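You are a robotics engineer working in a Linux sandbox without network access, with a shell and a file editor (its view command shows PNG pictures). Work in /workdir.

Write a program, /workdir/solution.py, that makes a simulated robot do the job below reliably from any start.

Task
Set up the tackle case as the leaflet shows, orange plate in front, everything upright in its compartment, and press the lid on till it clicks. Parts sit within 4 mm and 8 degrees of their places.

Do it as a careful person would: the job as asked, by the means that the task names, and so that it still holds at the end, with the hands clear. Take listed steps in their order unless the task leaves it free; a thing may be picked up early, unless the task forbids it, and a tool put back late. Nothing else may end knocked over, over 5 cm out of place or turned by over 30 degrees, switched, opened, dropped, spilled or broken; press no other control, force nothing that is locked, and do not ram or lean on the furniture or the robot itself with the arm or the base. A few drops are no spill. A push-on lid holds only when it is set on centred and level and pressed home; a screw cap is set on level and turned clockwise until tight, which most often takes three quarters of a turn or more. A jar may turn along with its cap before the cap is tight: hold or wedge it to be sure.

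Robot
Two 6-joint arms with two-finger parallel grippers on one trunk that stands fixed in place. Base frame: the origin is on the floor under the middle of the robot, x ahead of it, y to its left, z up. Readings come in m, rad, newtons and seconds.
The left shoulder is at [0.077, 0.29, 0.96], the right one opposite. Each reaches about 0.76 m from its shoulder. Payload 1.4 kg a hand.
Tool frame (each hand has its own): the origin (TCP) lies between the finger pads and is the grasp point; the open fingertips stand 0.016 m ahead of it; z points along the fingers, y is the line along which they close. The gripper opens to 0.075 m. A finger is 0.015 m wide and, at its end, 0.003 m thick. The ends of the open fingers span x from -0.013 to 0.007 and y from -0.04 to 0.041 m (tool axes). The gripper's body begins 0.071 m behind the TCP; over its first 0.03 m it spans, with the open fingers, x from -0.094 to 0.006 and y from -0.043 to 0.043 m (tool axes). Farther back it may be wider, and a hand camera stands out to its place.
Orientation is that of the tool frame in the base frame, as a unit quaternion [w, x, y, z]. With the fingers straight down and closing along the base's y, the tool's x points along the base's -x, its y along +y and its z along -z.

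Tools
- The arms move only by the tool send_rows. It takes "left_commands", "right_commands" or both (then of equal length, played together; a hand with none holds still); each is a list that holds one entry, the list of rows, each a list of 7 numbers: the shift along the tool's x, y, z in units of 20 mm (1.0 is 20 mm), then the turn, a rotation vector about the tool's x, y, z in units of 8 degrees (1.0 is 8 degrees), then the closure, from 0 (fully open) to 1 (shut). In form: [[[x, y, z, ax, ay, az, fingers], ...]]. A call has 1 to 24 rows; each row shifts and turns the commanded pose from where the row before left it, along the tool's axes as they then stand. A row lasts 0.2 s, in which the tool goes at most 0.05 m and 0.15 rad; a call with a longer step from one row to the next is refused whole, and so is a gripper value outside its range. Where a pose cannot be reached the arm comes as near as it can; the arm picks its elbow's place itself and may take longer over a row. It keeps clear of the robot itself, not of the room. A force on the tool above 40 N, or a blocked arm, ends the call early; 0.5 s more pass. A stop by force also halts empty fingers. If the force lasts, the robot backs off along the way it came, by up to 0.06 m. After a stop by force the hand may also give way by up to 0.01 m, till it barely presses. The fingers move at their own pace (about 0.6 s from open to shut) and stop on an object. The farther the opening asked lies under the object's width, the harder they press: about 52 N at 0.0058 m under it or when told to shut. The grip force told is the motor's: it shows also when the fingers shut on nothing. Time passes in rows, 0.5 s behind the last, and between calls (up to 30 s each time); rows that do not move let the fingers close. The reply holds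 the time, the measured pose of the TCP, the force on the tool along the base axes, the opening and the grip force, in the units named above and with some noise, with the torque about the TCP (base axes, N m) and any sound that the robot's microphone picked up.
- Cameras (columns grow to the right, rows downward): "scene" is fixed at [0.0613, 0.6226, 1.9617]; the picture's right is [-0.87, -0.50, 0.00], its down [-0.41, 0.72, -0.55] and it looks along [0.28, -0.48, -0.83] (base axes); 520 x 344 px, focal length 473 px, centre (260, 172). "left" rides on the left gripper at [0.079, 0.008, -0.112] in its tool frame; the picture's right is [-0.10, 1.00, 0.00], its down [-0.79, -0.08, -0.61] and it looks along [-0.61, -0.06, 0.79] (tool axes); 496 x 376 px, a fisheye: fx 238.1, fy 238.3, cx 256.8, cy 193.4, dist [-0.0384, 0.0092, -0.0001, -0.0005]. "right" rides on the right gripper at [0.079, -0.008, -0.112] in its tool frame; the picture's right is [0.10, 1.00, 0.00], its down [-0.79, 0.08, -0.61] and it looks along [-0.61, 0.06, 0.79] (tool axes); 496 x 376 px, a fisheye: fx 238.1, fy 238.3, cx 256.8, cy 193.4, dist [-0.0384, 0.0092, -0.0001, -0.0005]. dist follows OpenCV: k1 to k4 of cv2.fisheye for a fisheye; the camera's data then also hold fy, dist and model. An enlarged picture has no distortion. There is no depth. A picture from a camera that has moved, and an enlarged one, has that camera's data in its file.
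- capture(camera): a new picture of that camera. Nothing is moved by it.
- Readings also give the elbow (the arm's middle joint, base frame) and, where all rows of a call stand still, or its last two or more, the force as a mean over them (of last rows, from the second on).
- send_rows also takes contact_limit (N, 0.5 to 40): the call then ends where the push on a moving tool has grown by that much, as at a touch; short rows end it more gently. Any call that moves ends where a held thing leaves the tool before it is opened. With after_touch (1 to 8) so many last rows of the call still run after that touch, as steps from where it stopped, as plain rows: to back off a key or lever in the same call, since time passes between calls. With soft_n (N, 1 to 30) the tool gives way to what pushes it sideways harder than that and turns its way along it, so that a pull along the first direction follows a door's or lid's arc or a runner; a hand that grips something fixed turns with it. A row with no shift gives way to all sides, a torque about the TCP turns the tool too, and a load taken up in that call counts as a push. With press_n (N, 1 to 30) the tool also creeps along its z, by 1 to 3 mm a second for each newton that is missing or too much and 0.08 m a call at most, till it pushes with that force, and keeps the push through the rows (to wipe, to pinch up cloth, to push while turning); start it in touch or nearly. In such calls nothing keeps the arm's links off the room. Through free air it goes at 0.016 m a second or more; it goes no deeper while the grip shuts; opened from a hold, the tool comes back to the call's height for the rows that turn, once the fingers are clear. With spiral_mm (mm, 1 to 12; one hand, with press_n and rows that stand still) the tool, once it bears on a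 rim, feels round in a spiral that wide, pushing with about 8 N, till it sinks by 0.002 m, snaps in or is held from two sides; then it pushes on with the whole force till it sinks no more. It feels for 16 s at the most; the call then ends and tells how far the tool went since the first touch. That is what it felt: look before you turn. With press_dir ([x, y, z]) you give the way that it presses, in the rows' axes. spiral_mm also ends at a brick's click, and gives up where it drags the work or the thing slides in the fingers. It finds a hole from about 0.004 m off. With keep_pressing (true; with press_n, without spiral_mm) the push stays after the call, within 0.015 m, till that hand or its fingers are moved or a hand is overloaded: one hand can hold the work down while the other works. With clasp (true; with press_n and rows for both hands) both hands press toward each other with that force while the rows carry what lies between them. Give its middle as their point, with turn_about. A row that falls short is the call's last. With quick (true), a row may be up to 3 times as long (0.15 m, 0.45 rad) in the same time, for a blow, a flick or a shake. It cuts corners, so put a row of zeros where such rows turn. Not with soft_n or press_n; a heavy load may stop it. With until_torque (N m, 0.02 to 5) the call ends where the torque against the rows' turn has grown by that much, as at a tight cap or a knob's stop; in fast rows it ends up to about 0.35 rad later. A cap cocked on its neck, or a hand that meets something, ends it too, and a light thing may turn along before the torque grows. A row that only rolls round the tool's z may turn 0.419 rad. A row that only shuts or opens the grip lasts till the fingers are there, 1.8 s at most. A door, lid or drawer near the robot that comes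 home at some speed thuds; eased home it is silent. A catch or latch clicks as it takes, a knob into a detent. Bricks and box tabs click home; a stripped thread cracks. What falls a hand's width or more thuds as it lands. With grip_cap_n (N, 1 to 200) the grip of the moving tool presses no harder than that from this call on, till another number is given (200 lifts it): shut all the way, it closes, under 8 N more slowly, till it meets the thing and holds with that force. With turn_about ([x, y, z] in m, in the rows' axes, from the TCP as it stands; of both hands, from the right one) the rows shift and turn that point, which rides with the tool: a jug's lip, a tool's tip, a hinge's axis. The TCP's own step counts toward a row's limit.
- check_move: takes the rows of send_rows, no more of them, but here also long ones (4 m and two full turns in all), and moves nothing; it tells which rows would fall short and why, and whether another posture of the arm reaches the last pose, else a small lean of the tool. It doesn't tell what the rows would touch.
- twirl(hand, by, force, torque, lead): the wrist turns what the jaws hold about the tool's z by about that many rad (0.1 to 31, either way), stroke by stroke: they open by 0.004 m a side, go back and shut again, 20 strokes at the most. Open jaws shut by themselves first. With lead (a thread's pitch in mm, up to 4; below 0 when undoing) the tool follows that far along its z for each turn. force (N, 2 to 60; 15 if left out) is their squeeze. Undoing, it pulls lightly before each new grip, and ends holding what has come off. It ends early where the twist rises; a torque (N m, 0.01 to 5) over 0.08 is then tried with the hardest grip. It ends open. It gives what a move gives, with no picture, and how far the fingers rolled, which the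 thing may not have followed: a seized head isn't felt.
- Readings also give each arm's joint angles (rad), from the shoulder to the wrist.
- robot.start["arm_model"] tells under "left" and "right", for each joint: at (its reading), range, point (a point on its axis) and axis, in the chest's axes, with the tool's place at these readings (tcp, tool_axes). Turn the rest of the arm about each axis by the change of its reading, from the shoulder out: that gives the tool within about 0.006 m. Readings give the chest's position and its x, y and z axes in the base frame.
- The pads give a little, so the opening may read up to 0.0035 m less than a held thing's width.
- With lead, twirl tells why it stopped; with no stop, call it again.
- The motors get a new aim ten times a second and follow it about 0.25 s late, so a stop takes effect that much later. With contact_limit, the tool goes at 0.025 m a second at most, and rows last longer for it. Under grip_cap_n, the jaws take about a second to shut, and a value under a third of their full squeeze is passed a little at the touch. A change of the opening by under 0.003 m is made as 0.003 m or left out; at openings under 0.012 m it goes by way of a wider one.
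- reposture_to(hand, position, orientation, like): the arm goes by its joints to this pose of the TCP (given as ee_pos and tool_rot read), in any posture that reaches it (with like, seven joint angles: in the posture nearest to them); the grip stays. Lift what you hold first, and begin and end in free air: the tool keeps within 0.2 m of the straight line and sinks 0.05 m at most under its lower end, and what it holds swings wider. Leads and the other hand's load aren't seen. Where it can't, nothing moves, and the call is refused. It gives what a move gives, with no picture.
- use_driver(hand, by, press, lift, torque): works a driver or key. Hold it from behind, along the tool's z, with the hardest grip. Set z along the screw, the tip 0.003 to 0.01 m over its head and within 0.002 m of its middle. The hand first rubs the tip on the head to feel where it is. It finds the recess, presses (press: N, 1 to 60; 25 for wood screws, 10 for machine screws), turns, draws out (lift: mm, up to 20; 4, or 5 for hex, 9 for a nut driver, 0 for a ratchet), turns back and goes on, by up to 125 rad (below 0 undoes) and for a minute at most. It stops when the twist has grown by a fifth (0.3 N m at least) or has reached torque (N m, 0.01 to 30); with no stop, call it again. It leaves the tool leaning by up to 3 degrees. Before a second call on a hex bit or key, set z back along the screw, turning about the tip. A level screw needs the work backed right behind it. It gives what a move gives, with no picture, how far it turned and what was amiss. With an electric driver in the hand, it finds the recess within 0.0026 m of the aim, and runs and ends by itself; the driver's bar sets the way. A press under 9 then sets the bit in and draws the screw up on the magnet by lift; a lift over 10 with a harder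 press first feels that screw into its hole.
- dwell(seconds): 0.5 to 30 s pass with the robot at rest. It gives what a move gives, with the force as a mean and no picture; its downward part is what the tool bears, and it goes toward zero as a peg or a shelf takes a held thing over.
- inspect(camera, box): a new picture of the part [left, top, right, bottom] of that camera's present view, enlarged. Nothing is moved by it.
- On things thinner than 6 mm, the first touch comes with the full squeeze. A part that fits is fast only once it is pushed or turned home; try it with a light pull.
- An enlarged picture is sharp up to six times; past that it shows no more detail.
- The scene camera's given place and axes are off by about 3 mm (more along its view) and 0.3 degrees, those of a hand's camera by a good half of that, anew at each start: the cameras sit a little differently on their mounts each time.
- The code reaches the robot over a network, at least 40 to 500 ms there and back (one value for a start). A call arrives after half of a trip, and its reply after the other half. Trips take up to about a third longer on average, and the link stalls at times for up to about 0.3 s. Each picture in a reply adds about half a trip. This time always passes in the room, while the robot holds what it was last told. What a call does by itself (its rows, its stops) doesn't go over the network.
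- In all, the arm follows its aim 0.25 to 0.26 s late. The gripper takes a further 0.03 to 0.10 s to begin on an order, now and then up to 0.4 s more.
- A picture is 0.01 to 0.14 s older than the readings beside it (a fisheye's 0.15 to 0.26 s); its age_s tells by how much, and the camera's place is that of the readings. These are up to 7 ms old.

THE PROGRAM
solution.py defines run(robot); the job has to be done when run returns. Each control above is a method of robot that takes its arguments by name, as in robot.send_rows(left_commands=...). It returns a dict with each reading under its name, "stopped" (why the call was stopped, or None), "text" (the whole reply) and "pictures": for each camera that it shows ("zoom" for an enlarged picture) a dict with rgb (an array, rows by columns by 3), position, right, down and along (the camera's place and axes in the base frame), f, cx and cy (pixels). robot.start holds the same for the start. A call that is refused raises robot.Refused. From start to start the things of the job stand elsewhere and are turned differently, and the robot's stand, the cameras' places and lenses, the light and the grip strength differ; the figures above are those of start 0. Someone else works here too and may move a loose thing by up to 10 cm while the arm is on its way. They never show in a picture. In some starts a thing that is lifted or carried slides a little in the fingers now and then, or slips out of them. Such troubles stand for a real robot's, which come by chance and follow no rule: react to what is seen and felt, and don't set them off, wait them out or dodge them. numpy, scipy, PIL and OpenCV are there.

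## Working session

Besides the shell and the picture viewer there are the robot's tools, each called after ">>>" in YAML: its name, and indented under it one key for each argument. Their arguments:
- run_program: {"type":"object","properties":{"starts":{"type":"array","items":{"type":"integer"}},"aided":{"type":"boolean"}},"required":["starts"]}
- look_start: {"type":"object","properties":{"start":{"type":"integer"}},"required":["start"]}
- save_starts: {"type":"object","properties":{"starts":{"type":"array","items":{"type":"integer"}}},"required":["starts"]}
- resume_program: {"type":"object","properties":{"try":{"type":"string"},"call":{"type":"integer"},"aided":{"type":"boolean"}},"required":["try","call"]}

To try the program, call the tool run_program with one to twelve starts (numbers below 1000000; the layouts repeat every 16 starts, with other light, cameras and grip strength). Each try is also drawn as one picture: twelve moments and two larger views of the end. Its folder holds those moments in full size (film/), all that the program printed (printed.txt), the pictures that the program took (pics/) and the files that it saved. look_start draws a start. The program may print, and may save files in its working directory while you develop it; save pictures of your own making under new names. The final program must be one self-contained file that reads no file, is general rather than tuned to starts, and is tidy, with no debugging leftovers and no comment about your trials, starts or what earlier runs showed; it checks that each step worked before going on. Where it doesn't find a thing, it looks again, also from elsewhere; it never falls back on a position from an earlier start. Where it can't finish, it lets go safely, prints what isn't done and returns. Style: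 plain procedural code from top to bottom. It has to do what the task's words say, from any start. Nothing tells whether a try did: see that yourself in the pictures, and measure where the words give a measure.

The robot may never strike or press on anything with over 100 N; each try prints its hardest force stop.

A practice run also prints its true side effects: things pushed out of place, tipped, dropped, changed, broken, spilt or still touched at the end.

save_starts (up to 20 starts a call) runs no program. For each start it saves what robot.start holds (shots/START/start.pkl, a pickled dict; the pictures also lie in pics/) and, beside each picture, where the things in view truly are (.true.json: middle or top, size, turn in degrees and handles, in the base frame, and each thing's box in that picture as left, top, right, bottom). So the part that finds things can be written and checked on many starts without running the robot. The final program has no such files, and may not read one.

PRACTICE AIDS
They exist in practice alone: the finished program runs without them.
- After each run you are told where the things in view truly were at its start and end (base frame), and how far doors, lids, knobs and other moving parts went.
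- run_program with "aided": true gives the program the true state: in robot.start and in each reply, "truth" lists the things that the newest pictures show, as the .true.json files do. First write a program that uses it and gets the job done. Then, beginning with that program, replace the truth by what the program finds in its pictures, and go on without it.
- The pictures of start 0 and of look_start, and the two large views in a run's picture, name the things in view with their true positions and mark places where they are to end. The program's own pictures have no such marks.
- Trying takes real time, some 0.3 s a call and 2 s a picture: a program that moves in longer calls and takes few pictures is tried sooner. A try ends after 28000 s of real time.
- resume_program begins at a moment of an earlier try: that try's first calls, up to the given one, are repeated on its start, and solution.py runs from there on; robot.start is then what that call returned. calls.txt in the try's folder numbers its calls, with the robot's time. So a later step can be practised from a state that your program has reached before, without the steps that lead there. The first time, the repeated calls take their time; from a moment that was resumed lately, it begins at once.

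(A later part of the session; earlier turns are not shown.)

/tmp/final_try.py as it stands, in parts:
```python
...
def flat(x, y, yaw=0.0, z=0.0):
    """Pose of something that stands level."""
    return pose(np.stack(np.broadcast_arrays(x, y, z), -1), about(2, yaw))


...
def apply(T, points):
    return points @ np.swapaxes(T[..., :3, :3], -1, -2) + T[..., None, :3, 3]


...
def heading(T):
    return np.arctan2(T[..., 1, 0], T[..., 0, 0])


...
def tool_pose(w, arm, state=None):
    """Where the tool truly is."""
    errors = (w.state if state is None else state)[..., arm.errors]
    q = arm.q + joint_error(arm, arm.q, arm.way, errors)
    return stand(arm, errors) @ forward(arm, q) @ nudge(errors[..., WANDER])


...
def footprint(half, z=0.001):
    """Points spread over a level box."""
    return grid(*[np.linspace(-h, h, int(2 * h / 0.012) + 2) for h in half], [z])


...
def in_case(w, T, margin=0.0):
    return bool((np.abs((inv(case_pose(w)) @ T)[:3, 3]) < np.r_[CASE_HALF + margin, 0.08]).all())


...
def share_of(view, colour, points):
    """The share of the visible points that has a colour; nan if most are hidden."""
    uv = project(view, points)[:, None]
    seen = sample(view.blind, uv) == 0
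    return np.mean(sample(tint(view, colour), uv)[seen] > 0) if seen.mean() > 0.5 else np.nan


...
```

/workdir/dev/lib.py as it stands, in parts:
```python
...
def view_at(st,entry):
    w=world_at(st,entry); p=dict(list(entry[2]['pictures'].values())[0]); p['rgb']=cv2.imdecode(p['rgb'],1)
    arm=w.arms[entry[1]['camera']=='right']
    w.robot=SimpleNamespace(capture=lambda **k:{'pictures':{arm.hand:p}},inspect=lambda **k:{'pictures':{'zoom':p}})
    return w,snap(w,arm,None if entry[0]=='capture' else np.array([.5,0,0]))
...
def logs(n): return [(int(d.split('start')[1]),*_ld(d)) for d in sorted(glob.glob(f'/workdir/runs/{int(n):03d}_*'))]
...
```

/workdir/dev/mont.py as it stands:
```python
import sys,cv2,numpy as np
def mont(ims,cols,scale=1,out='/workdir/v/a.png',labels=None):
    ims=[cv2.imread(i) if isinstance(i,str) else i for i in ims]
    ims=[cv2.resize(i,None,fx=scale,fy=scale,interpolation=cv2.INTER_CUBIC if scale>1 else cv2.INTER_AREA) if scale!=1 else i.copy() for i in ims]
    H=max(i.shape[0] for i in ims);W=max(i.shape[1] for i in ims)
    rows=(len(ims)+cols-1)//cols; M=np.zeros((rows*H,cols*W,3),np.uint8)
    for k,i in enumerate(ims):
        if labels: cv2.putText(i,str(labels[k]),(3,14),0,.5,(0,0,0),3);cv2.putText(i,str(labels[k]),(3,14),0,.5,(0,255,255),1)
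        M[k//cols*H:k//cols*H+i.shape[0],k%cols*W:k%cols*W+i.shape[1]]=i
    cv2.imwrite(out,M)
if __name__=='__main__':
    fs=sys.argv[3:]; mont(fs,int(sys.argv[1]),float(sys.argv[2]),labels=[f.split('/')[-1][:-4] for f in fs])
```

```bash
cd /workdir; cat src/c_things.py
```

```text
# ---------------------------------------------------------------- things

POT = turned((0.0184, 0), (0.0193, 0.016), (0.0195, 0.0226), (0.0179, 0.024))
SPOOL = turned((0.0229, 0.0172), (0.0229, 0.0185), (0.0224, 0.019))
BOBBER = turned((0.0135, 0.0139), (0.0125, 0.0237), (0.0066, 0.029))
BOBBER_FOOT, BOBBER_STEM = turned((0.0085, 0), (0.0125, 0.0042), (0.0135, 0.0139)), turned((0.0018, 0.035))
WEIGHT = turned((0.0118, 0), (0.013, 0.003), (0.0127, 0.008), (0.0113, 0.015), (0.0075, 0.021), (0.004, 0.0246))
LURE = mirrored((0.001, 0.014),
                (-0.0228, 0.0036), (-0.003, 0.0096), (0.0188, 0.0105), (0.0345, 0.0056), (0.0378, 0.0015))
TAIL = mirrored((0.006, 0.0094), (-0.038, 0.0095), (-0.023, 0.0033))
WAIST = pose([-0.022, 0, 0])
DIVIDER = np.vstack([block([-0.027, 0.027], [-0.001, 0.001], [0]),
                     block([-0.0285, 0.0285], [-0.001, 0.001], [0.003, 0.036])])
RACKED_DIVIDER = block([-0.0285, 0.0285], [-0.001, 0.001], [0.012, 0.036])
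HANDLE = block([-0.0395, 0.0395], [-0.0063, 0.0063], [0.0125, 0.0345])
PLATE = grid([-CASE_HALF[0] - 0.002], np.linspace(-0.028, 0.028, 8), np.linspace(0.014, 0.026, 4))
LID_HALF, LID_TOP = np.array([0.1432, 0.0949]), 0.012
CLEAR_PLATE = block(*np.outer(LID_HALF, [-1, 1]), [0, LID_TOP])
RACK_FLOOR, RACK_TOP, CASE_FLOOR = 0.008, 0.02, 0.004


def kind(name, parts, half, height, grip_height, symmetry=0.0, level=0.0):
    """A sort of thing: its coloured convex parts, half its footprint, its height, where it is gripped, the
    turn after which it looks the same (0 if round), and the height at which it stands before it is packed."""
    half = np.broadcast_to(half, 2)
    sort = SimpleNamespace(name=name, parts=parts, half=half, extent=LID_HALF if name == "lid" else half,
                           height=height, grip_height=grip_height, symmetry=symmetry, level=level,
                           thinnest=max(2 * half[1] - 0.007, 0.0007), rightings=[])
    sort.upright = sort
    return sort


def fallen(name, axis, tilt, pivot, tilts, yaw=0, more_parts=(), unseen=np.zeros((0, 3))):
    """A sort of thing as it lies after a fall, turned by yaw and tilted about an axis (degrees). It is gripped at the
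    pivot, a point of the upright thing. Its rightings are the poses, at lesser tilts, in which it may be let go."""
    parts = [*KINDS[name].parts, *more_parts]
    body = np.vstack([unseen, *[shape for _, shape in parts]])

    def resting(tilt):
        T = pose([0, 0, 0], about(axis, tilt * DEG) @ about(2, yaw * DEG)) @ pose(np.negative(pivot))
        return raised(T, -apply(T, body)[:, 2].min())

    rest, points = resting(tilt), apply(resting(tilt), body)
    sort = kind(f"{name} at {tilt}, {yaw}", [(colour, apply(rest, shape)) for colour, shape in parts],
                np.abs(points[:, :2]).max(0), points[:, 2].max(), max((rest @ pose(pivot))[2, 3], 0.0115),
                0 if tilt == 180 else 2 * np.pi)
    sort.upright, sort.rest, sort.rightings = KINDS[name], rest, [resting(each) @ inv(rest) for each in tilts]
    return sort


def by_waist(lure):
    """A lure as it is gripped at its narrow waist."""
    parts = [(colour, apply(inv(WAIST), shape)) for colour, shape in lure.parts]
    sort = kind(lure.name + " by its waist", parts, (0.06, 0.0065), lure.height, lure.grip_height, lure.symmetry)
    sort.upright = lure
    return sort


KINDS = {each.name: each for each in (
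    kind("gold lure", [("yellow", LURE), ("red", TAIL)], (0.0385, 0.011), 0.016, 0.013, 2 * np.pi),
    kind("teal lure", [("teal", LURE), ("red", TAIL)], (0.0385, 0.011), 0.016, 0.013, 2 * np.pi),
    kind("green pot", [("green", POT)], 0.0195, 0.024, 0.019),
    kind("black pot", [("black", POT)], 0.0195, 0.024, 0.019),
    kind("spool", [("blue", SPOOL)], 0.023, 0.019, 0.016),
    kind("red bobber", [("red", BOBBER)], 0.0135, 0.035, 0.016),
    kind("yellow bobber", [("yellow", BOBBER)], 0.0135, 0.035, 0.016),
    kind("pink weight", [("pink", WEIGHT)], 0.013, 0.03, 0.013),
    kind("purple weight", [("purple", WEIGHT)], 0.013, 0.03, 0.013),
    kind("divider", [("orange", DIVIDER)], (0.0285, 0.001), 0.036, 0.028, np.pi, RACK_FLOOR),
    kind("lid", [("orange", HANDLE), ("grey", CLEAR_PLATE)], (0.0405, 0.007), 0.035, 0.026, np.pi))}
DIVIDERS, LID = KINDS["divider"], KINDS["lid"]
WAISTS = {name: by_waist(KINDS[name]) for name in ("gold lure", "teal lure")}
FLAT_DIVIDER = fallen("divider", 1, 90, [0, 0, 0.018], [0], 90)
CROSSWISE_DIVIDER = fallen("divider", 0, 90, [0, 0, 0.018], [90])
FALLEN = [FLAT_DIVIDER] + [fallen(name, 0, 90, [0.004, 0.005, 0.0075], [30, 37]) for name in ("gold lure", "teal lure")]
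FALLEN += [fallen(name, 1, tilt, [0, 0, height], tilts) for name in ("green pot", "black pot")
           for tilt, height, tilts in ((85, 0.015, [0, 12, 24]), (180, 0.011, [85, 97]))]
FALLEN += [fallen(name, 1, tilt, [0, 0, 0.0139], tilts, 0, [("grey", BOBBER_FOOT)], BOBBER_STEM)
           for name in ("red bobber", "yellow bobber") for tilt, tilts in ((84, [0, 8, 16]), (135, [84]))]
FALLEN += [fallen(name, 1, 116, [0, 0, 0.009], [20, 28, 36]) for name in ("pink weight", "purple weight")]


def place(name, x, y, yaw=0.0, z=CASE_FLOOR):
    """A place in the case, and whether its part is there."""
    return SimpleNamespace(sort=KINDS[name], pose=flat(x, y, yaw, z), filled=False)


def leaflet():
    """The places that the leaflet shows, in its order."""
    outer, inner = 0.1033, 0.0343
    return [place("divider", ROW, 0), place("divider", 0, SLOT_PITCH), place("divider", 0, -SLOT_PITCH),
            place("divider", -ROW, SLOT_PITCH), place("divider", -ROW, 0), place("divider", -ROW, -SLOT_PITCH),
            place("gold lure", ROW, 0.069, -np.pi / 2), place("teal lure", ROW, -0.069, -np.pi / 2),
            place("green pot", 0, outer), place("spool", 0, 0.032),
            place("spool", 0, -0.032), place("black pot", 0, -outer),
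            place("red bobber", -ROW, outer), place("yellow bobber", -ROW, inner),
            place("pink weight", -ROW, -inner), place("purple weight", -ROW, -outer),
            place("lid", 0, 0, np.pi / 2, 0.034)]


def silhouette(view, points):
    """The corners of a convex point set that make its outline in a picture, in order."""
    seen = apply(inv(view.pose), points)
    plane = (seen[:, :2] / np.maximum(seen[:, 2:], 1e-3)).astype(np.float32)
    return points[cv2.convexHull(plane, returnPoints=False)[:, 0]]


def outline(view, points):
    """Points spread along a silhouette, their pixels, and the outward normals there."""
    ring = silhouette(view, points)
    sides = np.roll(ring, -1, 0) - ring
    lengths = norm(project(view, ring + sides) - project(view, ring), axis=1)
    counts = np.ceil(lengths / max(lengths.sum() / 70, 1) + 1e-6).astype(int)
    side = np.repeat(np.arange(len(ring)), counts)
    points = ring[side] + sides[side] * np.concatenate([(np.arange(n) + 0.5) / n for n in counts])[:, None]
    uv = project(view, points)
    normal = (project(view, points + 0.01 * sides[side]) - uv)[:, ::-1] * [1, -1]
    return points, uv, normal / (norm(normal, axis=1, keepdims=True) + 1e-12)


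def compartment(w, points):
    """A number for the compartment in which each point of the case frame lies; 0 outside the case."""
    row = np.rint(points[:, 0] / ROW)
    number = 10 * (row + 2)
    for x, y in [each.pose[:2, 3] for each in w.places if each.filled and each.sort is DIVIDERS]:
        number += (row == round(x / ROW)) & (points[:, 1] > y)
    return number * (np.abs(points[:, :2]) < CASE_HALF).all(1)


def behind_wall(w, view, points):
    """Which points the walls and dividers of the case hide from the camera."""
    eye, points = apply(inv(case_pose(w)), view.pose[None, :3, 3])[0], apply(inv(case_pose(w)), points)
    share = (RIM + 0.002 - points[:, 2:]) / max(eye[2] - points[:, 2].min(), 1e-3)
    at_rim = points + (eye - points) * np.clip(share, 0, 1)
    return compartment(w, points) != compartment(w, at_rim)


def in_sight(w, view, parts, T, shape, points):
    """Which points of one part of a thing at pose T are hidden neither by the hands, the walls nor its other parts."""
    others = [apply(T, other) for _, other in parts if other is not shape and other is not CLEAR_PLATE]
    hidden = view.blind | cover(view, others, 1) if others else view.blind
    return (sample(hidden, project(view, points)[:, None])[:, 0] == 0) & ~behind_wall(w, view, points)


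def edge_profiles(w, view, parts, T, steps, fine):
    """Looks across the outline of a thing at pose T for the place where its colour ends; if fine, for any
    sharp step, as sheen takes the colour from the very edge.

    Returns the edge's strength at those steps (pixels) across each visible point, how a nudge of
    the thing moves each point, and the share of the outline that is in view.
    """
    found, half = [], max(2 * (steps[1] - steps[0]), 1)
    for colour, shape in parts:
        points, uv, normal = outline(view, apply(T, shape))
        seen = in_sight(w, view, parts, T, shape, points)
        rates = np.stack([((project(view, points + 1e-5 * e) - uv) * normal).sum(1) for e in T[:3, :3].T], 1) / 1e-5
        inner, middle, outer = [uv[:, None] + normal[:, None] * (steps + shift)[:, None] for shift in (-half, 0, half)]
        drop = np.tanh(4 * sample(tint(view, colour), inner)) - np.tanh(4 * sample(tint(view, colour), outer))
        if fine:
            drop = 0.2 * drop + np.tanh(2 * norm(sample(view.log, inner) - sample(view.log, outer), axis=2))
        drop = np.maximum(drop, 0) * (sample(view.blind, middle) == 0)
        found.append(np.c_[drop, rates, np.cross(apply(inv(T), points), rates), seen])
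    found = np.vstack(found)
    seen = found[:, -1] > 0
    return found[seen, :-7], found[seen, -7:-1], seen.mean()


def fit_outline(w, view, parts, T, spread):
    """Fits a thing's coloured parts to a picture, from pose T with that spread (shifts and turns, its own axes).

    Returns the pose, the share of the visible outline that agrees, and the share that is in view.
    """
    scale = view.lens["f"] / norm(T[:3, 3] - view.pose[:3, 3])
    first, last = float(np.clip(2.5 * scale * max(spread[:3]), 4, 60)), max(2.0, 0.001 * scale)
    prior, start = np.diag(1 / (np.array(spread) + 1e-5) ** 2), T
    for reach, fine in ((first, False), (0.6 * first, False), (3.5 * last, True), (last, True), (last, True)):
        steps = np.linspace(-reach, reach, 49)
        drop, J, in_view = edge_profiles(w, view, parts, T, steps, fine)
        if fine and reach > last:
            root = np.minimum(spread, np.repeat([0.0015, 0.06], 3))
            T = T @ nudge(root * consensus(w, np.minimum(drop, 0.6), reach, J * root))
            continue
        peak = np.argmax(drop * (1 - 0.5 * (steps / reach) ** 2), 1)
        weight = drop ** 2 * (np.abs(steps - steps[peak][:, None]) <= max(reach / 12, 1)) + 1e-9
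        miss, trust = weight @ steps / weight.sum(1), np.clip(drop[np.arange(len(J)), peak] / 0.4, 0, 1) ** 2
        step = np.zeros(6)
        for _ in range(4):
            weight = trust / (1 + ((miss - J @ step) / (0.3 * reach)) ** 2) / (0.6 * reach) ** 2
            step = np.linalg.solve(J.T @ (J * weight[:, None]) + prior,
                                   J.T @ (weight * miss) - prior @ offset(inv(start) @ T))
        T = T @ nudge(step)
    agrees = (np.abs(miss - J @ step) < 0.6 + 0.0003 * scale) & (trust > 0.2)
    return T, agrees.sum() / max(len(agrees), 1), in_view


def lengthwise(view, T):
    """Slides a divider along its length to where its colour ends best. Seen edge-on, only its corners tell that."""
    points, uv, normal = outline(view, apply(T, DIVIDER))
    weights = ((project(view, points + 0.001 * T[:3, 0]) - uv) * normal).sum(1) ** 2
    shifts, colour = np.linspace(-0.02, 0.02, 81), np.tanh(4 * tint(view, "orange"))
    uv = project(view, points + shifts[:, None, None] * T[:3, 0])
    drop = sum(sample(colour, uv - k * normal) - sample(colour, uv + k * normal) for k in (1, 2, 3))
    scores = drop * (sample(view.blind, uv) == 0) @ weights / weights.sum() - 50 * np.abs(shifts)
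    return T @ flat(shifts[scores.argmax()], 0)


def blob_shape(moments):
    """Middle and covariance of a patch of pixels."""
    area = moments["m00"] + 1e-9
    spread = np.array([[moments["mu20"], moments["mu11"]], [moments["mu11"], moments["mu02"]]]) / area
    return np.array([moments["m10"], moments["m01"]]) / area, spread + 0.5 * np.eye(2)


def guess_poses(view, sort, shape, middle, spread, level):
    """Poses of a thing whose main part, of that shape, would make such a patch; the likeliest first."""
    point = on_level(view, middle, level + (shape[:, 2].min() + shape[:, 2].max()) / 2)
    guesses = []
    for yaw in np.arange(0, sort.symmetry or 0.01, 7.5 * DEG):
        T = flat(*(point - about(2, yaw) @ shape.mean(0))[:2], yaw, level)
        model = blob_shape(cv2.moments(project(view, silhouette(view, apply(T, shape))).astype(np.float32)))
        guesses.append((norm(np.log(np.linalg.eigvals(inv(model[1]) @ spread).real)), yaw, T))
    guesses.sort(key=lambda guess: guess[0])
    opposite = [guess for guess in guesses if abs(wrap(guess[1] - guesses[0][1])) > 150 * DEG]
    chosen = guesses[:1] + opposite[:1]
    if sort.rightings and not sort.upright.symmetry:
        chosen = sorted(guesses, key=lambda guess: guess[1])[::6]
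    return [T for unlike, _, T in chosen if unlike < 1.2]


def filled(w, view, parts, T):
    """The least share of a part's visible inside that has the part's colour."""
    shares = []
    for colour, shape in parts:
        ring = outline(view, apply(T, shape))[0]
        inside = np.linspace(ring, ring.mean(0), 6)[1:-1].reshape(-1, 3)
        uv, seen = project(view, inside)[:, None], in_sight(w, view, parts, T, shape, inside)
        shares.append(np.mean(sample(tint(view, colour), uv)[seen] > 0) if seen.any() else 0.5)
    return min(shares[0], 0.4 + min(shares))


def in_case(w, T, margin=0.0):
    return bool((np.abs((inv(case_pose(w)) @ T)[:3, 3]) < np.r_[CASE_HALF + margin, 0.08]).all())


def loose(w, sort):
    return [thing for thing in w.things if thing.sort.upright is sort]


def on_lid(w, T):
    return any((np.abs((inv(lid.pose) @ T)[:2, 3]) < LID_HALF - 0.01).all() for lid in loose(w, LID))


def small_parts(w):
    return [thing for thing in w.things if thing.sort not in (DIVIDERS, LID)]


def within(sort, T, point, margin):
    return bool((np.abs(apply(inv(T), point[None])[0, :2]) < sort.half + margin).all())


def share_of(view, colour, points):
    """The share of the visible points that has a colour; nan if most are hidden."""
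    uv = project(view, points)[:, None]
    seen = sample(view.blind, uv) == 0
    return np.mean(sample(tint(view, colour), uv)[seen] > 0) if seen.mean() > 0.5 else np.nan


def near_enough(view, point):
    return norm(point - view.pose[:3, 3]) < 2.6 * view.pose[2, 3] + 0.05


def lid_poses(view, middle):
    """The pose of the lid, if the orange patch at that pixel is its handle: the clear plate greys the wood around."""
    poses = flat(*on_level(view, middle, HANDLE[:, 2].mean())[:2], np.arange(0, 180, 5) * DEG)
    points = footprint(LID_HALF - 0.01, LID_TOP)
    shares = np.nan_to_num([share_of(view, "grey", apply(T, points[np.abs(points[:, 1]) > 0.03])) for T in poses])
    return [poses[ndimage.uniform_filter1d(shares, 5, mode="wrap").argmax()]] if shares.max() > 0.6 else []


def patches(w, view, colour):
    """The middle and the spread of each patch of a colour that lies over the table, near enough to make out."""
    mask = ((tint(view, colour) > 0) & (view.blind == 0)).astype(np.uint8)
    if colour == "orange" and not all(each.filled for each in w.places[:6]):
        known = [PLATE] + [apply(each.pose, DIVIDER) for each in w.places[:6] if each.filled]
        mask &= 1 - cover(view, [apply(case_pose(w), points) for points in known], int(view.lens["f"] / 80))
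    _, labels, boxes, _ = cv2.connectedComponentsWithStats(mask)
    for label in np.flatnonzero(boxes[1:, 4] > 20) + 1:
        hull = cv2.convexHull(np.argwhere(labels == label)[:, ::-1].astype(np.float32) + 0.5)
        middle, spread = blob_shape(cv2.moments(hull))
        point = on_level(view, middle, 0.015)
        if w.edge < point[0] < 0.86 and abs(point[1]) < 0.8 and near_enough(view, point):
            yield middle, spread


def sighting(sort, T, doubt=0.0, merit=1.0):
    """A loose thing: the doubt is about its pose, the merit is how well the picture matched its sort."""
    return SimpleNamespace(sort=sort, pose=T, doubt=doubt, merit=merit)


def sightings(w, view, sort, parts, guesses, least):
    """Those guesses of a thing's pose that the picture bears out, refined."""
    found = []
    for T in guesses:
        T, agrees, in_view = fit_outline(w, view, parts, T, leeway(sort, T, 0.005 if sort is LID else 0.003))
        merit = agrees * filled(w, view, parts, T)
        if agrees > 0.6 and in_view > 0.45 and merit > least:
            distance = norm(T[:3, 3] - view.pose[:3, 3])
            doubt = (distance / (agrees * in_view)) ** 2 / (view.pose[2, 3] * view.lens["f"])
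            found.append(sighting(sort, T, doubt, merit))
    return found


def credit(seen):
    """How far a sighting is believed. From above, an upside-down pot looks like an upright one, which is likelier."""
    return seen.merit - (0.08 if seen.sort.rightings and not seen.sort.symmetry else 0)


def spot(w, view, sort):
    """Sightings of things of a sort that stand on the table or in the case. Once anything has fallen, also of those
    that lie; and of the lid on the packed case."""
    parts = [("orange", RACKED_DIVIDER)] if sort is DIVIDERS else sort.parts
    colour, shape = parts[0]
    least, found = 0.72 if colour == "black" else 0.42, []
    for middle, spread in patches(w, view, colour):
        point, higher = pose(on_level(view, middle, 0.015)), on_level(view, middle, HANDLE[:, 2].mean())
        if sort is DIVIDERS and any(within(LID, lid.pose, higher, 0.012) for lid in loose(w, LID)):
            continue
        ground = CASE_FLOOR if in_case(w, point) else LID_TOP * (w.upset and sort is not LID and on_lid(w, point))
        guesses = guess_poses(view, sort, shape, middle, spread, max(ground, sort.level))
        if colour == "orange":
            lids = lid_poses(view, middle)
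            guesses = [] if in_case(w, point, 0.025) else lids if sort is LID else [] if lids else guesses
        here = sightings(w, view, sort, parts, guesses, least)
        if sort is LID and not here and in_case(w, point, 0.15) and all(each.filled for each in w.places[:-1]):
            level = RIM - 0.002 if in_case(w, pose(on_level(view, middle, 0.06))) else 0.025
            here = sightings(w, view, sort, parts[:1], guess_poses(view, sort, shape, middle, spread, level), 0.7)
        if w.upset and not (view.lens.get("model") == "fisheye" and any(seen.merit > 0.8 for seen in here)):
            level = RACK_TOP if any(within(DIVIDERS, cell, point[:3, 3], 0.018) for cell in w.rack) else ground
            options = [(each, level) for each in FALLEN if each.upright is sort]
            if (sort is DIVIDERS or sort.name in WAISTS) and in_case(w, point, 0.01):
                options.append((FLAT_DIVIDER if sort is DIVIDERS else sort, RIM))
            for lying, level in options:
                guesses = guess_poses(view, lying, lying.parts[0][1], middle, spread, level)
                here += sightings(w, view, lying, lying.parts, guesses, max(least, 0.55))
        found += sorted(here, key=credit, reverse=True)[:1]
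    return found


def leeway(sort, T, shift):
    """The spread of a thing within about that much of T: level, unless something holds it up."""
    turn = shift * (sort.symmetry > 0) * (80 if sort.rightings else 30)
    return [shift, shift, 0.008, 0.1, 0.1, turn] if T[2, 3] > sort.level + 0.008 else [shift, shift, 0.001, 0, 0, turn]


def overlap(a, b):
    return within(a.sort, a.pose, b.pose[:3, 3], 0.008) or within(b.sort, b.pose, a.pose[:3, 3], 0.008)


def weight_of(seen):
    """How well a sighting explains its spot: a thing of two colours counts double."""
    return seen.merit * len(seen.sort.upright.parts)


def is_packed(w, seen):
    """Whether a sighting merely shows what is packed there. After a fall it may be a stray part instead;
    the place that such a part has taken is open again."""
    for each in w.places:
        if each.filled and seen.sort is not LID and overlap(seen, sighting(each.sort, case_pose(w) @ each.pose)):
            alike = any(colour == seen.sort.parts[0][0] for colour, _ in each.sort.parts)
            if alike or not w.upset or (seen.merit < 0.8 and each.sort is not DIVIDERS):
                return True
            each.filled = each.sort is DIVIDERS
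    return False


def notice(w, view):
    """Brings the list of loose things up to date with a picture."""
    w.things = [thing for thing in w.things if not (near_enough(view, thing.pose[:3, 3]) and share_of(
        view, "wood", apply(thing.pose, footprint(0.6 * thing.sort.half, thing.sort.height / 3))) > 0.8)]
    waiting, settled = {each.sort.name for each in w.places if not each.filled}, []
    found = [seen for sort in KINDS.values() if sort.name in waiting for seen in spot(w, view, sort)]
    for seen in sorted(found, key=weight_of, reverse=True):
        if any(overlap(seen, other) for other in settled) or is_packed(w, seen):
            continue
        settled.append(seen)
        sure = seen.merit > 0.8
        same = [thing for thing in w.things if overlap(seen, thing) or (sure and seen.sort is thing.sort is LID)]
        known = same[0] if same else None
        if known is None:
            w.things.append(seen)
        elif seen.doubt < known.doubt or (sure and norm(gap(seen.pose, known.pose)[:2]) > 0.02):
            if seen.sort.upright is known.sort.upright or weight_of(seen) > weight_of(known):
                vars(known).update(vars(seen))
    handles = [thing for thing in w.things if thing.sort is LID]
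    w.things = [thing for thing in w.things if thing.sort.upright.name in waiting
                and not (thing.sort is DIVIDERS and any(overlap(thing, lid) for lid in handles))]
    racked = [thing.pose for thing in w.things if thing.sort is DIVIDERS]
    for T in racked:
        in_a_row = sum(norm(gap(T, other)[:2]) < 0.05 for other in racked) > 1
        if in_a_row and not any(within(DIVIDERS, cell, T[:3, 3], 0.018) for cell in w.rack):
            w.rack.append(T)
```

```bash
cd /workdir; grep -n "def track_case" -A42 src/b_cam.py; grep -n "def spot_case" -A40 src/b_cam.py; sed -n '160,170p;570,582p' runs/085_start254/calls.txt | cut -c1-260
```

```text
285:def track_case(w, view):
286-    """Looks for the case where it is expected. Tells whether it is there."""
287-    T = inv(view.pose) @ case_pose(w)
288-    H = slopes(case_misses(w, view.arm, T), w.state)[1]
289-    spread = 2 * H @ w.spread @ H.T + np.diag(np.repeat([0.0015, 0.003], 3)) ** 2
290-    fit = fit_rim(w, view, T, spread)
291-    T, information, shares = best_row(w, view, fit) if spread[0, 0] > 0.01 ** 2 else fit
292-    if rim_holds(shares):
293-        absorb(w, view, T, information)
294-    return rim_holds(shares)
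295-
296-
297-def spot_case(w, view):
298-    """Looks for the case anywhere in a picture: a grey oblong with the right rim. Tells whether it is there."""
299-    cell = 0.006
300-    xs, ys = np.arange(0.2, 0.95, cell), np.arange(-0.6, 0.6, cell)
301-    uv = project(view, grid(xs, ys, [0.03]).reshape(len(xs), len(ys), 3))
302-    grey = np.where(sample(view.blind, uv) > 0, 0, np.where(sample(tint(view, "grey"), uv) > 0, 1, -1))
303-    span, yaws, scores = np.arange(-32, 33) * cell, w.state[CASE_STATE][2] + np.arange(-90, 90, 7.5) * DEG, []
304-    for yaw in yaws:
305-        beyond = (np.abs(grid(span, span) @ about(2, yaw)[:2, :2]) - CASE_HALF - 0.005).max(1)
306-        pattern = np.select([beyond < 0, beyond < 0.03], [1.0, -1.0]).reshape(65, 65)
307-        scores.append(cv2.filter2D(grey.astype(np.float32), -1, pattern, borderType=cv2.BORDER_CONSTANT))
308-    scores, fits = np.array(scores), []
309-    for _ in range(3):
310-        k, i, j = np.unravel_index(scores.argmax(), scores.shape)
311-        scores[:, max(i - 20, 0):i + 20, max(j - 20, 0):j + 20] = -np.inf
312-        for along in (0, -0.02, 0.02):
313-            guess = inv(view.pose) @ flat(xs[i], ys[j], yaws[k]) @ pose([along, 0, 0])
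314-            fits.append(fit_rim(w, view, guess, np.diag([0.01, 0.012, 0.01, 0.04, 0.04, 0.07]) ** 2))
315-        good = [fit for fit in fits if rim_holds(fit[2]) and np.sum(fit[2] > 0.5) >= 5]
316-        if good:
317-            T, information, _ = best_row(w, view, max(good, key=lambda fit: np.nansum(fit[2])))
318-            w.state[CASE_STATE] = *(view.pose @ T)[:2, 3], heading(view.pose @ T)
319-            loosen_case(w, 0.1, 1)
320-            absorb(w, view, T, information)
321-            return True
322-    return False
323-
324-
297:def spot_case(w, view):
298-    """Looks for the case anywhere in a picture: a grey oblong with the right rim. Tells whether it is there."""
299-    cell = 0.006
300-    xs, ys = np.arange(0.2, 0.95, cell), np.arange(-0.6, 0.6, cell)
301-    uv = project(view, grid(xs, ys, [0.03]).reshape(len(xs), len(ys), 3))
302-    grey = np.where(sample(view.blind, uv) > 0, 0, np.where(sample(tint(view, "grey"), uv) > 0, 1, -1))
303-    span, yaws, scores = np.arange(-32, 33) * cell, w.state[CASE_STATE][2] + np.arange(-90, 90, 7.5) * DEG, []
304-    for yaw in yaws:
305-        beyond = (np.abs(grid(span, span) @ about(2, yaw)[:2, :2]) - CASE_HALF - 0.005).max(1)
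306-        pattern = np.select([beyond < 0, beyond < 0.03], [1.0, -1.0]).reshape(65, 65)
307-        scores.append(cv2.filter2D(grey.astype(np.float32), -1, pattern, borderType=cv2.BORDER_CONSTANT))
308-    scores, fits = np.array(scores), []
309-    for _ in range(3):
310-        k, i, j = np.unravel_index(scores.argmax(), scores.shape)
311-        scores[:, max(i - 20, 0):i + 20, max(j - 20, 0):j + 20] = -np.inf
312-        for along in (0, -0.02, 0.02):
313-            guess = inv(view.pose) @ flat(xs[i], ys[j], yaws[k]) @ pose([along, 0, 0])
314-            fits.append(fit_rim(w, view, guess, np.diag([0.01, 0.012, 0.01, 0.04, 0.04, 0.07]) ** 2))
315-        good = [fit for fit in fits if rim_holds(fit[2]) and np.sum(fit[2] > 0.5) >= 5]
316-        if good:
317-            T, information, _ = best_row(w, view, max(good, key=lambda fit: np.nansum(fit[2])))
318-            w.state[CASE_STATE] = *(view.pose @ T)[:2, 3], heading(view.pose @ T)
319-            loosen_case(w, 0.1, 1)
320-            absorb(w, view, T, information)
321-            return True
322-    return False
323-
324-
160 359.4 s send_rows
161 362.0 s send_rows
162 364.8 s send_rows
163 365.1 s capture
164 367.6 s send_rows
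165 367.9 s inspect
166 369.9 s send_rows
167 371.7 s send_rows
168 373.7 s send_rows
169 375.7 s send_rows
170 377.7 s send_rows
570 1060.9 s inspect
571 1063.3 s send_rows
572 1064.9 s send_rows
573 1066.3 s send_rows
574 1067.5 s send_rows
575 1068.7 s send_rows
576 1069.9 s send_rows
577 1071.1 s send_rows
578 1072.4 s send_rows
579 1074.0 s send_rows
580 1076.0 s send_rows
581 1078.4 s send_rows
582 1078.8 s capture
```

```bash
cd /workdir; sed -n '305,420p' runs/085_start253/notes.txt | cut -c1-170 | grep -v -E "measure|laid|grip \[" | head -90; echo ======; sed -n '343,420p' runs/085_start255/notes.txt | cut -c1-200 | head -50
```

```text
903 CK 903
907 closer [('pink weight', np.float64(0.77))]
907 pack pink weight ('left', array([0.587, 0.221]), np.float64(0.5), 20)
917 sunk [ 2.1 -0.3  0.7  1.2 10.9 -3.1]
918 width 0.0236
918 INJECT pink weight 1 6
920 SLIP [0.585 0.222 0.079]
930 closer [('pink weight at 116, 0', np.float64(0.65))]
930 right pink weight at 116, 0 [0.553 0.236] 156 None
930 right pink weight at 116, 0 [0.553 0.236] 156 ('left', array([0.39 , 0.276]), np.float64(2.6), 54)
942 sunk [-0.9  0.3 -0.2  0.4 -6.7  0.4]
943 width 0.0244
958 up 0.044 [  0.4  -0.  -27. ]
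965 closer [('pink weight', np.float64(0.85))]
965 pack pink weight ('left', array([0.389, 0.298]), np.float64(0.4), 20)
975 sunk [ 0.4  0.4  0.1  5.7  3.4 -1.3]
976 width 0.0238
990 up 0.044 [ -6.4  -0.6 -17.3]
997 in place pink weight [-0.3 -1.3 -0.3 -0.  -0.  -0. ] None
997 CK 997
1002 closer [('purple weight', np.float64(0.85))]
1002 pack purple weight ('left', array([0.481, 0.289]), np.float64(0.4), 20)
1012 sunk [ 1.4  0.1 -0.2 -2.   9.   2.6]
1013 width 0.0236
1015 SLIP [0.422 0.092 0.081]
1028 closer [('purple weight at 116, 0', np.float64(0.62))]
1028 right purple weight at 116, 0 [0.622 0.217] -102 None
1028 right purple weight at 116, 0 [0.622 0.217] -102 None
1028 right purple weight at 116, 0 [0.622 0.217] -102 None
1028 aside purple weight at 116, 0 [0.622 0.217] None
1032 closer [('purple weight at 116, 0', np.float64(0.88))]
1032 right purple weight at 116, 0 [0.621 0.218] -100 None
1032 right purple weight at 116, 0 [0.621 0.218] -100 None
1032 right purple weight at 116, 0 [0.621 0.218] -100 None
1032 aside purple weight at 116, 0 [0.621 0.218] None
1036 closer [('purple weight at 116, 0', np.float64(0.88))]
1036 right purple weight at 116, 0 [0.622 0.218] -100 None
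1036 right purple weight at 116, 0 [0.622 0.218] -100 None
1036 right purple weight at 116, 0 [0.622 0.218] -100 None
1036 aside purple weight at 116, 0 [0.622 0.218] None
1040 closer [('purple weight at 116, 0', np.float64(0.73))]
1040 right purple weight at 116, 0 [0.62  0.215] 126 None
1040 right purple weight at 116, 0 [0.62  0.215] 126 ('left', array([0.42 , 0.246]), np.float64(3.2), 54)
1052 closer [('purple weight at 116, 0', np.float64(0.61))]
1052 right purple weight at 116, 0 [0.622 0.218] -103 None
1052 right purple weight at 116, 0 [0.622 0.218] -103 None
1052 right purple weight at 116, 0 [0.622 0.218] -103 None
1052 aside purple weight at 116, 0 [0.622 0.218] None
1056 closer [('purple weight at 116, 0', np.float64(0.75))]
1056 right purple weight at 116, 0 [0.621 0.218] -98 None
1056 right purple weight at 116, 0 [0.621 0.218] -98 None
1056 right purple weight at 116, 0 [0.621 0.218] -98 None
1056 aside purple weight at 116, 0 [0.621 0.218] None
1060 closer [('purple weight at 116, 0', np.float64(0.62))]
1060 right purple weight at 116, 0 [0.621 0.219] -96 None
1060 right purple weight at 116, 0 [0.621 0.219] -96 None
1060 right purple weight at 116, 0 [0.621 0.219] -96 None
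1060 aside purple weight at 116, 0 [0.621 0.219] None
1064 closer [('purple weight at 116, 0', np.float64(0.62))]
1064 right purple weight at 116, 0 [0.621 0.216] 121 None
1064 right purple weight at 116, 0 [0.621 0.216] 121 ('left', array([0.381, 0.22 ]), np.float64(3.1), 54)
1074 closer [('purple weight at 116, 0', np.float64(0.85))]
1074 right purple weight at 116, 0 [0.621 0.218] -101 None
1074 right purple weight at 116, 0 [0.621 0.218] -101 None
1074 right purple weight at 116, 0 [0.621 0.218] -101 None
1074 aside purple weight at 116, 0 [0.621 0.218] None
1078 closer [('purple weight at 116, 0', np.float64(0.84))]
1078 right purple weight at 116, 0 [0.621 0.217] -101 None
1078 right purple weight at 116, 0 [0.621 0.217] -101 None
1078 right purple weight at 116, 0 [0.621 0.217] -101 None
1078 aside purple weight at 116, 0 [0.621 0.217] None
1082 closer [('purple weight at 116, 0', np.float64(0.81))]
1082 right purple weight at 116, 0 [0.62  0.216] 125 None
1082 right purple weight at 116, 0 [0.62  0.216] 125 ('left', array([0.381, 0.22 ]), np.float64(3.2), 54)
1092 closer [('purple weight at 116, 0', np.float64(0.84))]
1092 right purple weight at 116, 0 [0.621 0.218] -102 None
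1092 right purple weight at 116, 0 [0.621 0.218] -102 None
1092 right purple weight at 116, 0 [0.621 0.218] -102 None
1092 aside purple weight at 116, 0 [0.621 0.218] None
1096 closer [('purple weight at 116, 0', np.float64(0.6))]
1096 right purple weight at 116, 0 [0.622 0.215] 121 None
1096 right purple weight at 116, 0 [0.622 0.215] 121 ('left', array([0.39 , 0.216]), np.float64(3.8), 54)
1106 closer [('purple weight at 116, 0', np.float64(0.68))]
1106 right purple weight at 116, 0 [0.62  0.216] 127 None
1106 right purple weight at 116, 0 [0.62  0.216] 127 ('left', array([0.42 , 0.276]), np.float64(3.4), 54)
1116 closer [('purple weight at 116, 0', np.float64(0.87))]
1116 right purple weight at 116, 0 [0.622 0.219] -101 None
1116 right purple weight at 116, 0 [0.622 0.219] -101 None
1116 right purple weight at 116, 0 [0.622 0.219] -101 None
1116 aside purple weight at 116, 0 [0.622 0.219] None
======
999 pack lid ('right', array([ 0.567, -0.463]), np.float64(1.4), 15)
1005 measure 0.98 0.79 0.39
1008 measure 1 0.76 1
1011 sunk [-1.   1.6 -1.8 -2.9 -2.   1.4]
1012 width 0.0152
1014 INJECT lid 3 3
1016 SLIP [ 0.478 -0.386  0.11 ]
1026 pack lid ('right', array([ 0.486, -0.39 ]), np.float64(0.2), 15)
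1031 measure 0.42 0.78 0.95
1036 pack lid ('right', array([ 0.486, -0.39 ]), np.float64(0.1), 10)
1041 measure 0.42 0.79 0.97
1046 pack lid ('right', array([ 0.486, -0.39 ]), np.float64(0.3), 15)
1051 measure 0.41 0.78 1
1056 pack lid ('right', array([ 0.486, -0.39 ]), np.float64(0.2), 15)
1061 measure 0.41 0.78 1
1066 pack lid ('right', array([ 0.487, -0.39 ]), np.float64(0.3), 25)
1071 measure 0.38 0.74 1
1076 pack lid ('right', array([ 0.487, -0.39 ]), np.float64(0.1), 10)
1081 measure 0.42 0.72 0.78
1086 pack lid ('right', array([ 0.487, -0.39 ]), np.float64(0.7), 20)
1091 measure 0.37 0.73 0.93
1096 pack lid ('right', array([ 0.486, -0.39 ]), np.float64(0.5), 10)
1101 measure 0.28 0.73 0.95
1106 pack lid ('right', array([ 0.487, -0.39 ]), np.float64(0.6), 10)
1111 measure 0.32 0.71 0.86
1116 pack lid ('right', array([ 0.487, -0.39 ]), np.float64(0.7), 15)
1121 measure 0.77 0.8 0.93
1121 pack lid ('right', array([ 0.478, -0.392]), np.float64(0.5), 20)
1126 measure 0.41 0.77 0.96
1131 pack lid ('right', array([ 0.486, -0.39 ]), np.float64(0.4), 15)
1136 measure 0.42 0.72 1
1141 pack lid ('right', array([ 0.486, -0.39 ]), np.float64(0.5), 10)
1146 measure 0.28 0.72 0.98
1151 pack lid ('right', array([ 0.486, -0.39 ]), np.float64(0.3), 15)
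1156 measure 0.26 0.7 0.98
1161 pack lid ('right', array([ 0.487, -0.39 ]), np.float64(0.6), 15)
1166 measure 0.27 0.7 0.84
1171 pack lid ('right', array([ 0.486, -0.39 ]), np.float64(0.8), 15)
1176 measure 0.76 0.75 0.98
1176 pack lid ('right', array([ 0.478, -0.392]), np.float64(0.4), 20)
1180 measure 0.35 0.76 1
1185 pack lid ('right', array([ 0.487, -0.39 ]), np.float64(1.2), 10)
1190 measure 0.42 0.74 0.97
1195 pack lid ('right', array([ 0.486, -0.39 ]), np.float64(0.7), 10)
1200 measure 0.68 0.79 0.94
1200 pack lid ('right', array([ 0.477, -0.38 ]), np.float64(1.1), 15)
1206 measure 0.52 0.79 0.97
1209 measure 0.5 0.77 0.96
1212 again [-2.4  1.5 -7.3  2.1 -6.9  0.4]
1214 again [-2.4  1.5 -7.  -2.4 -7.6  0.4]
```

```bash
cd /workdir/dev; python3 - <<'E'
from lib import *
ims=[]
for s in (253,255):
    im=cv2.imread(f'/workdir/runs/085_start{s}/film.png'); ims.append(im[600:])
cv2.imwrite('/workdir/v/a.png',np.vstack(ims))
E
```

```text
(no output)
```

View /workdir/v/a.png

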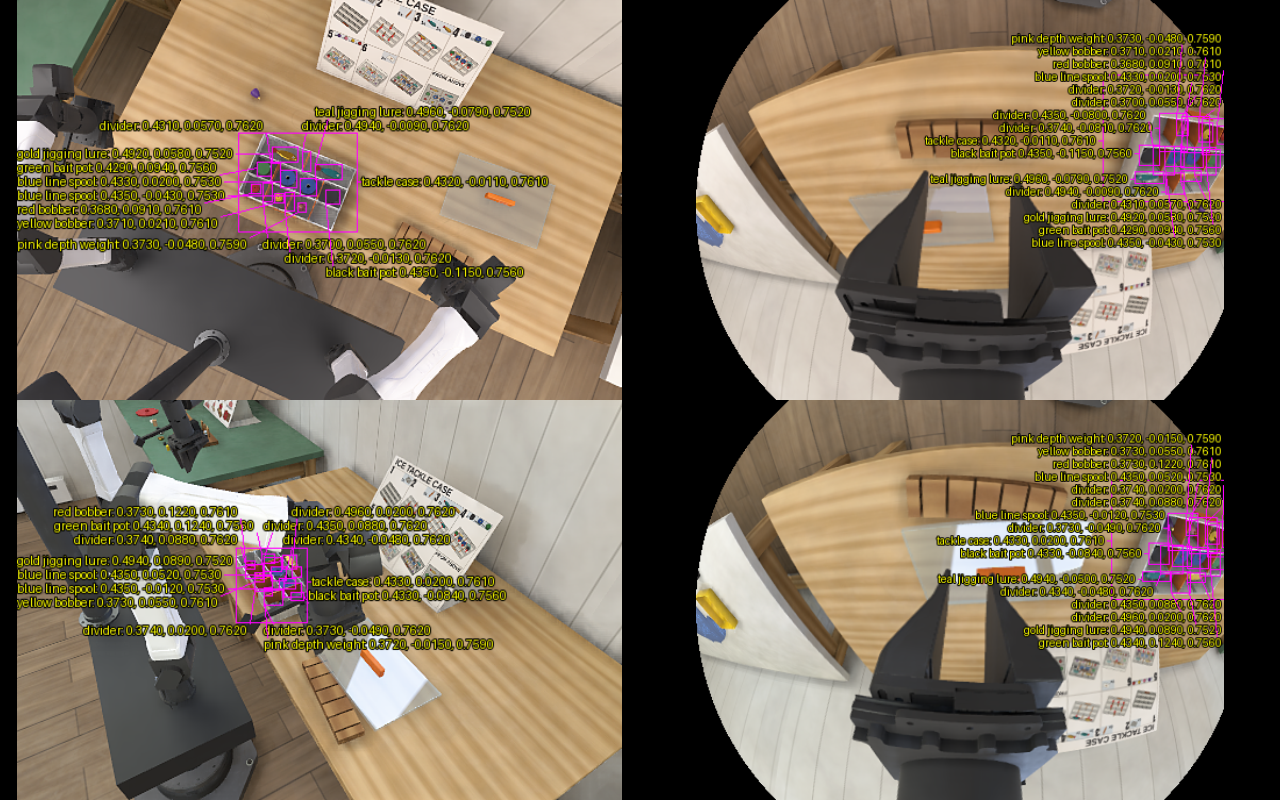

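```bash
cd /workdir; cp -r src src_ctx14
cd dev; cat > q15.py <<'E'
from lib import *
out=[]
for n in (83,84,85):
  for s,st,log in logs(n):
    for i,e in enumerate(log):
        if e[0]!='capture' or 'world' not in e[2]: continue
        d=pickle.loads(e[2]['world']); h=int(e[1]['camera']=='right')
        if not d['held'][h] or d['held'][h][0] in('divider','lid'): continue
        w,v=view_at(st,e); arm=w.arms[h]; T=tool_pose(w,arm)@arm.held.pose; G=flat(*T[:2,3],heading(T))
        if in_case(w,G): continue
        g=share_of(v,'grey',apply(G,footprint(arm.held.sort.half+0.008))); wd=share_of(v,'wood',apply(G,footprint(arm.held.sort.half+0.008)))
        out.append((round(g,2),round(wd,2),n,s,i,arm.held.sort.name))
print(len(out),'nan',sum(np.isnan(o[0]) for o in out))
for o in sorted([o for o in out if not np.isnan(o[0])],reverse=True)[:14]: print(o)
print([o for o in out if np.isnan(o[0])][:10])
E
time python3 q15.py; grep -n "def footprint" -A8 ../src/*.py
```

```text
193 nan 5
(np.float64(0.73), np.float64(0.27), 85, 254, 162, 'spool')
(np.float64(0.38), np.float64(0.56), 84, 244, 502, 'teal lure')
(np.float64(0.16), np.float64(0.84), 85, 250, 62, 'spool')
(np.float64(0.14), np.float64(0.86), 85, 252, 116, 'spool')
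(np.float64(0.14), np.float64(0.86), 84, 247, 87, 'spool')
(np.float64(0.14), np.float64(0.84), 84, 248, 71, 'spool')
(np.float64(0.12), np.float64(0.88), 83, 231, 58, 'spool')
(np.float64(0.12), np.float64(0.86), 84, 234, 97, 'spool')
(np.float64(0.1), np.float64(0.9), 85, 256, 88, 'spool')
(np.float64(0.1), np.float64(0.9), 84, 235, 151, 'spool')
(np.float64(0.08), np.float64(0.92), 85, 255, 79, 'spool')
(np.float64(0.08), np.float64(0.92), 85, 251, 165, 'spool')
(np.float64(0.08), np.float64(0.92), 84, 238, 177, 'spool')
(np.float64(0.08), np.float64(0.92), 83, 232, 113, 'spool')
[(nan, nan, 85, 251, 893, 'purple weight at 116, 0'), (nan, nan, 85, 252, 899, 'pink weight at 116, 0'), (nan, nan, 85, 253, 946, 'pink weight at 116, 0'), (nan, nan, 85, 257, 779, 'pink weight at 116, 0'), (nan, nan, 85, 257, 1226, 'purple weight at 116, 0')]
../src/b_cam.py:17:def footprint(half, z=0.001):
../src/b_cam.py-18-    """Points spread over a level box."""
../src/b_cam.py-19-    return grid(*[np.linspace(-h, h, int(2 * h / 0.012) + 2) for h in half], [z])
../src/b_cam.py-20-
../src/b_cam.py-21-
../src/b_cam.py-22-def hand_parts(width):
../src/b_cam.py-23-    """The hand as convex point sets in the tool frame: two lower fingers, two upper ones, body, camera."""
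../src/b_cam.py-24-    lower = [(0.006, 0.016, 0.003), (-0.005, 0.016, 0.003), (0.007, -0.024, 0.010), (-0.045, -0.024, 0.010)]
../src/b_cam.py-25-    upper = lower[2:] + [(-0.094, -0.05, 0.022), (-0.094, -0.071, 0.022), (0.007, -0.071, 0.022)]
real	0m18.510s
user	0m14.473s
sys	0m3.522s
```

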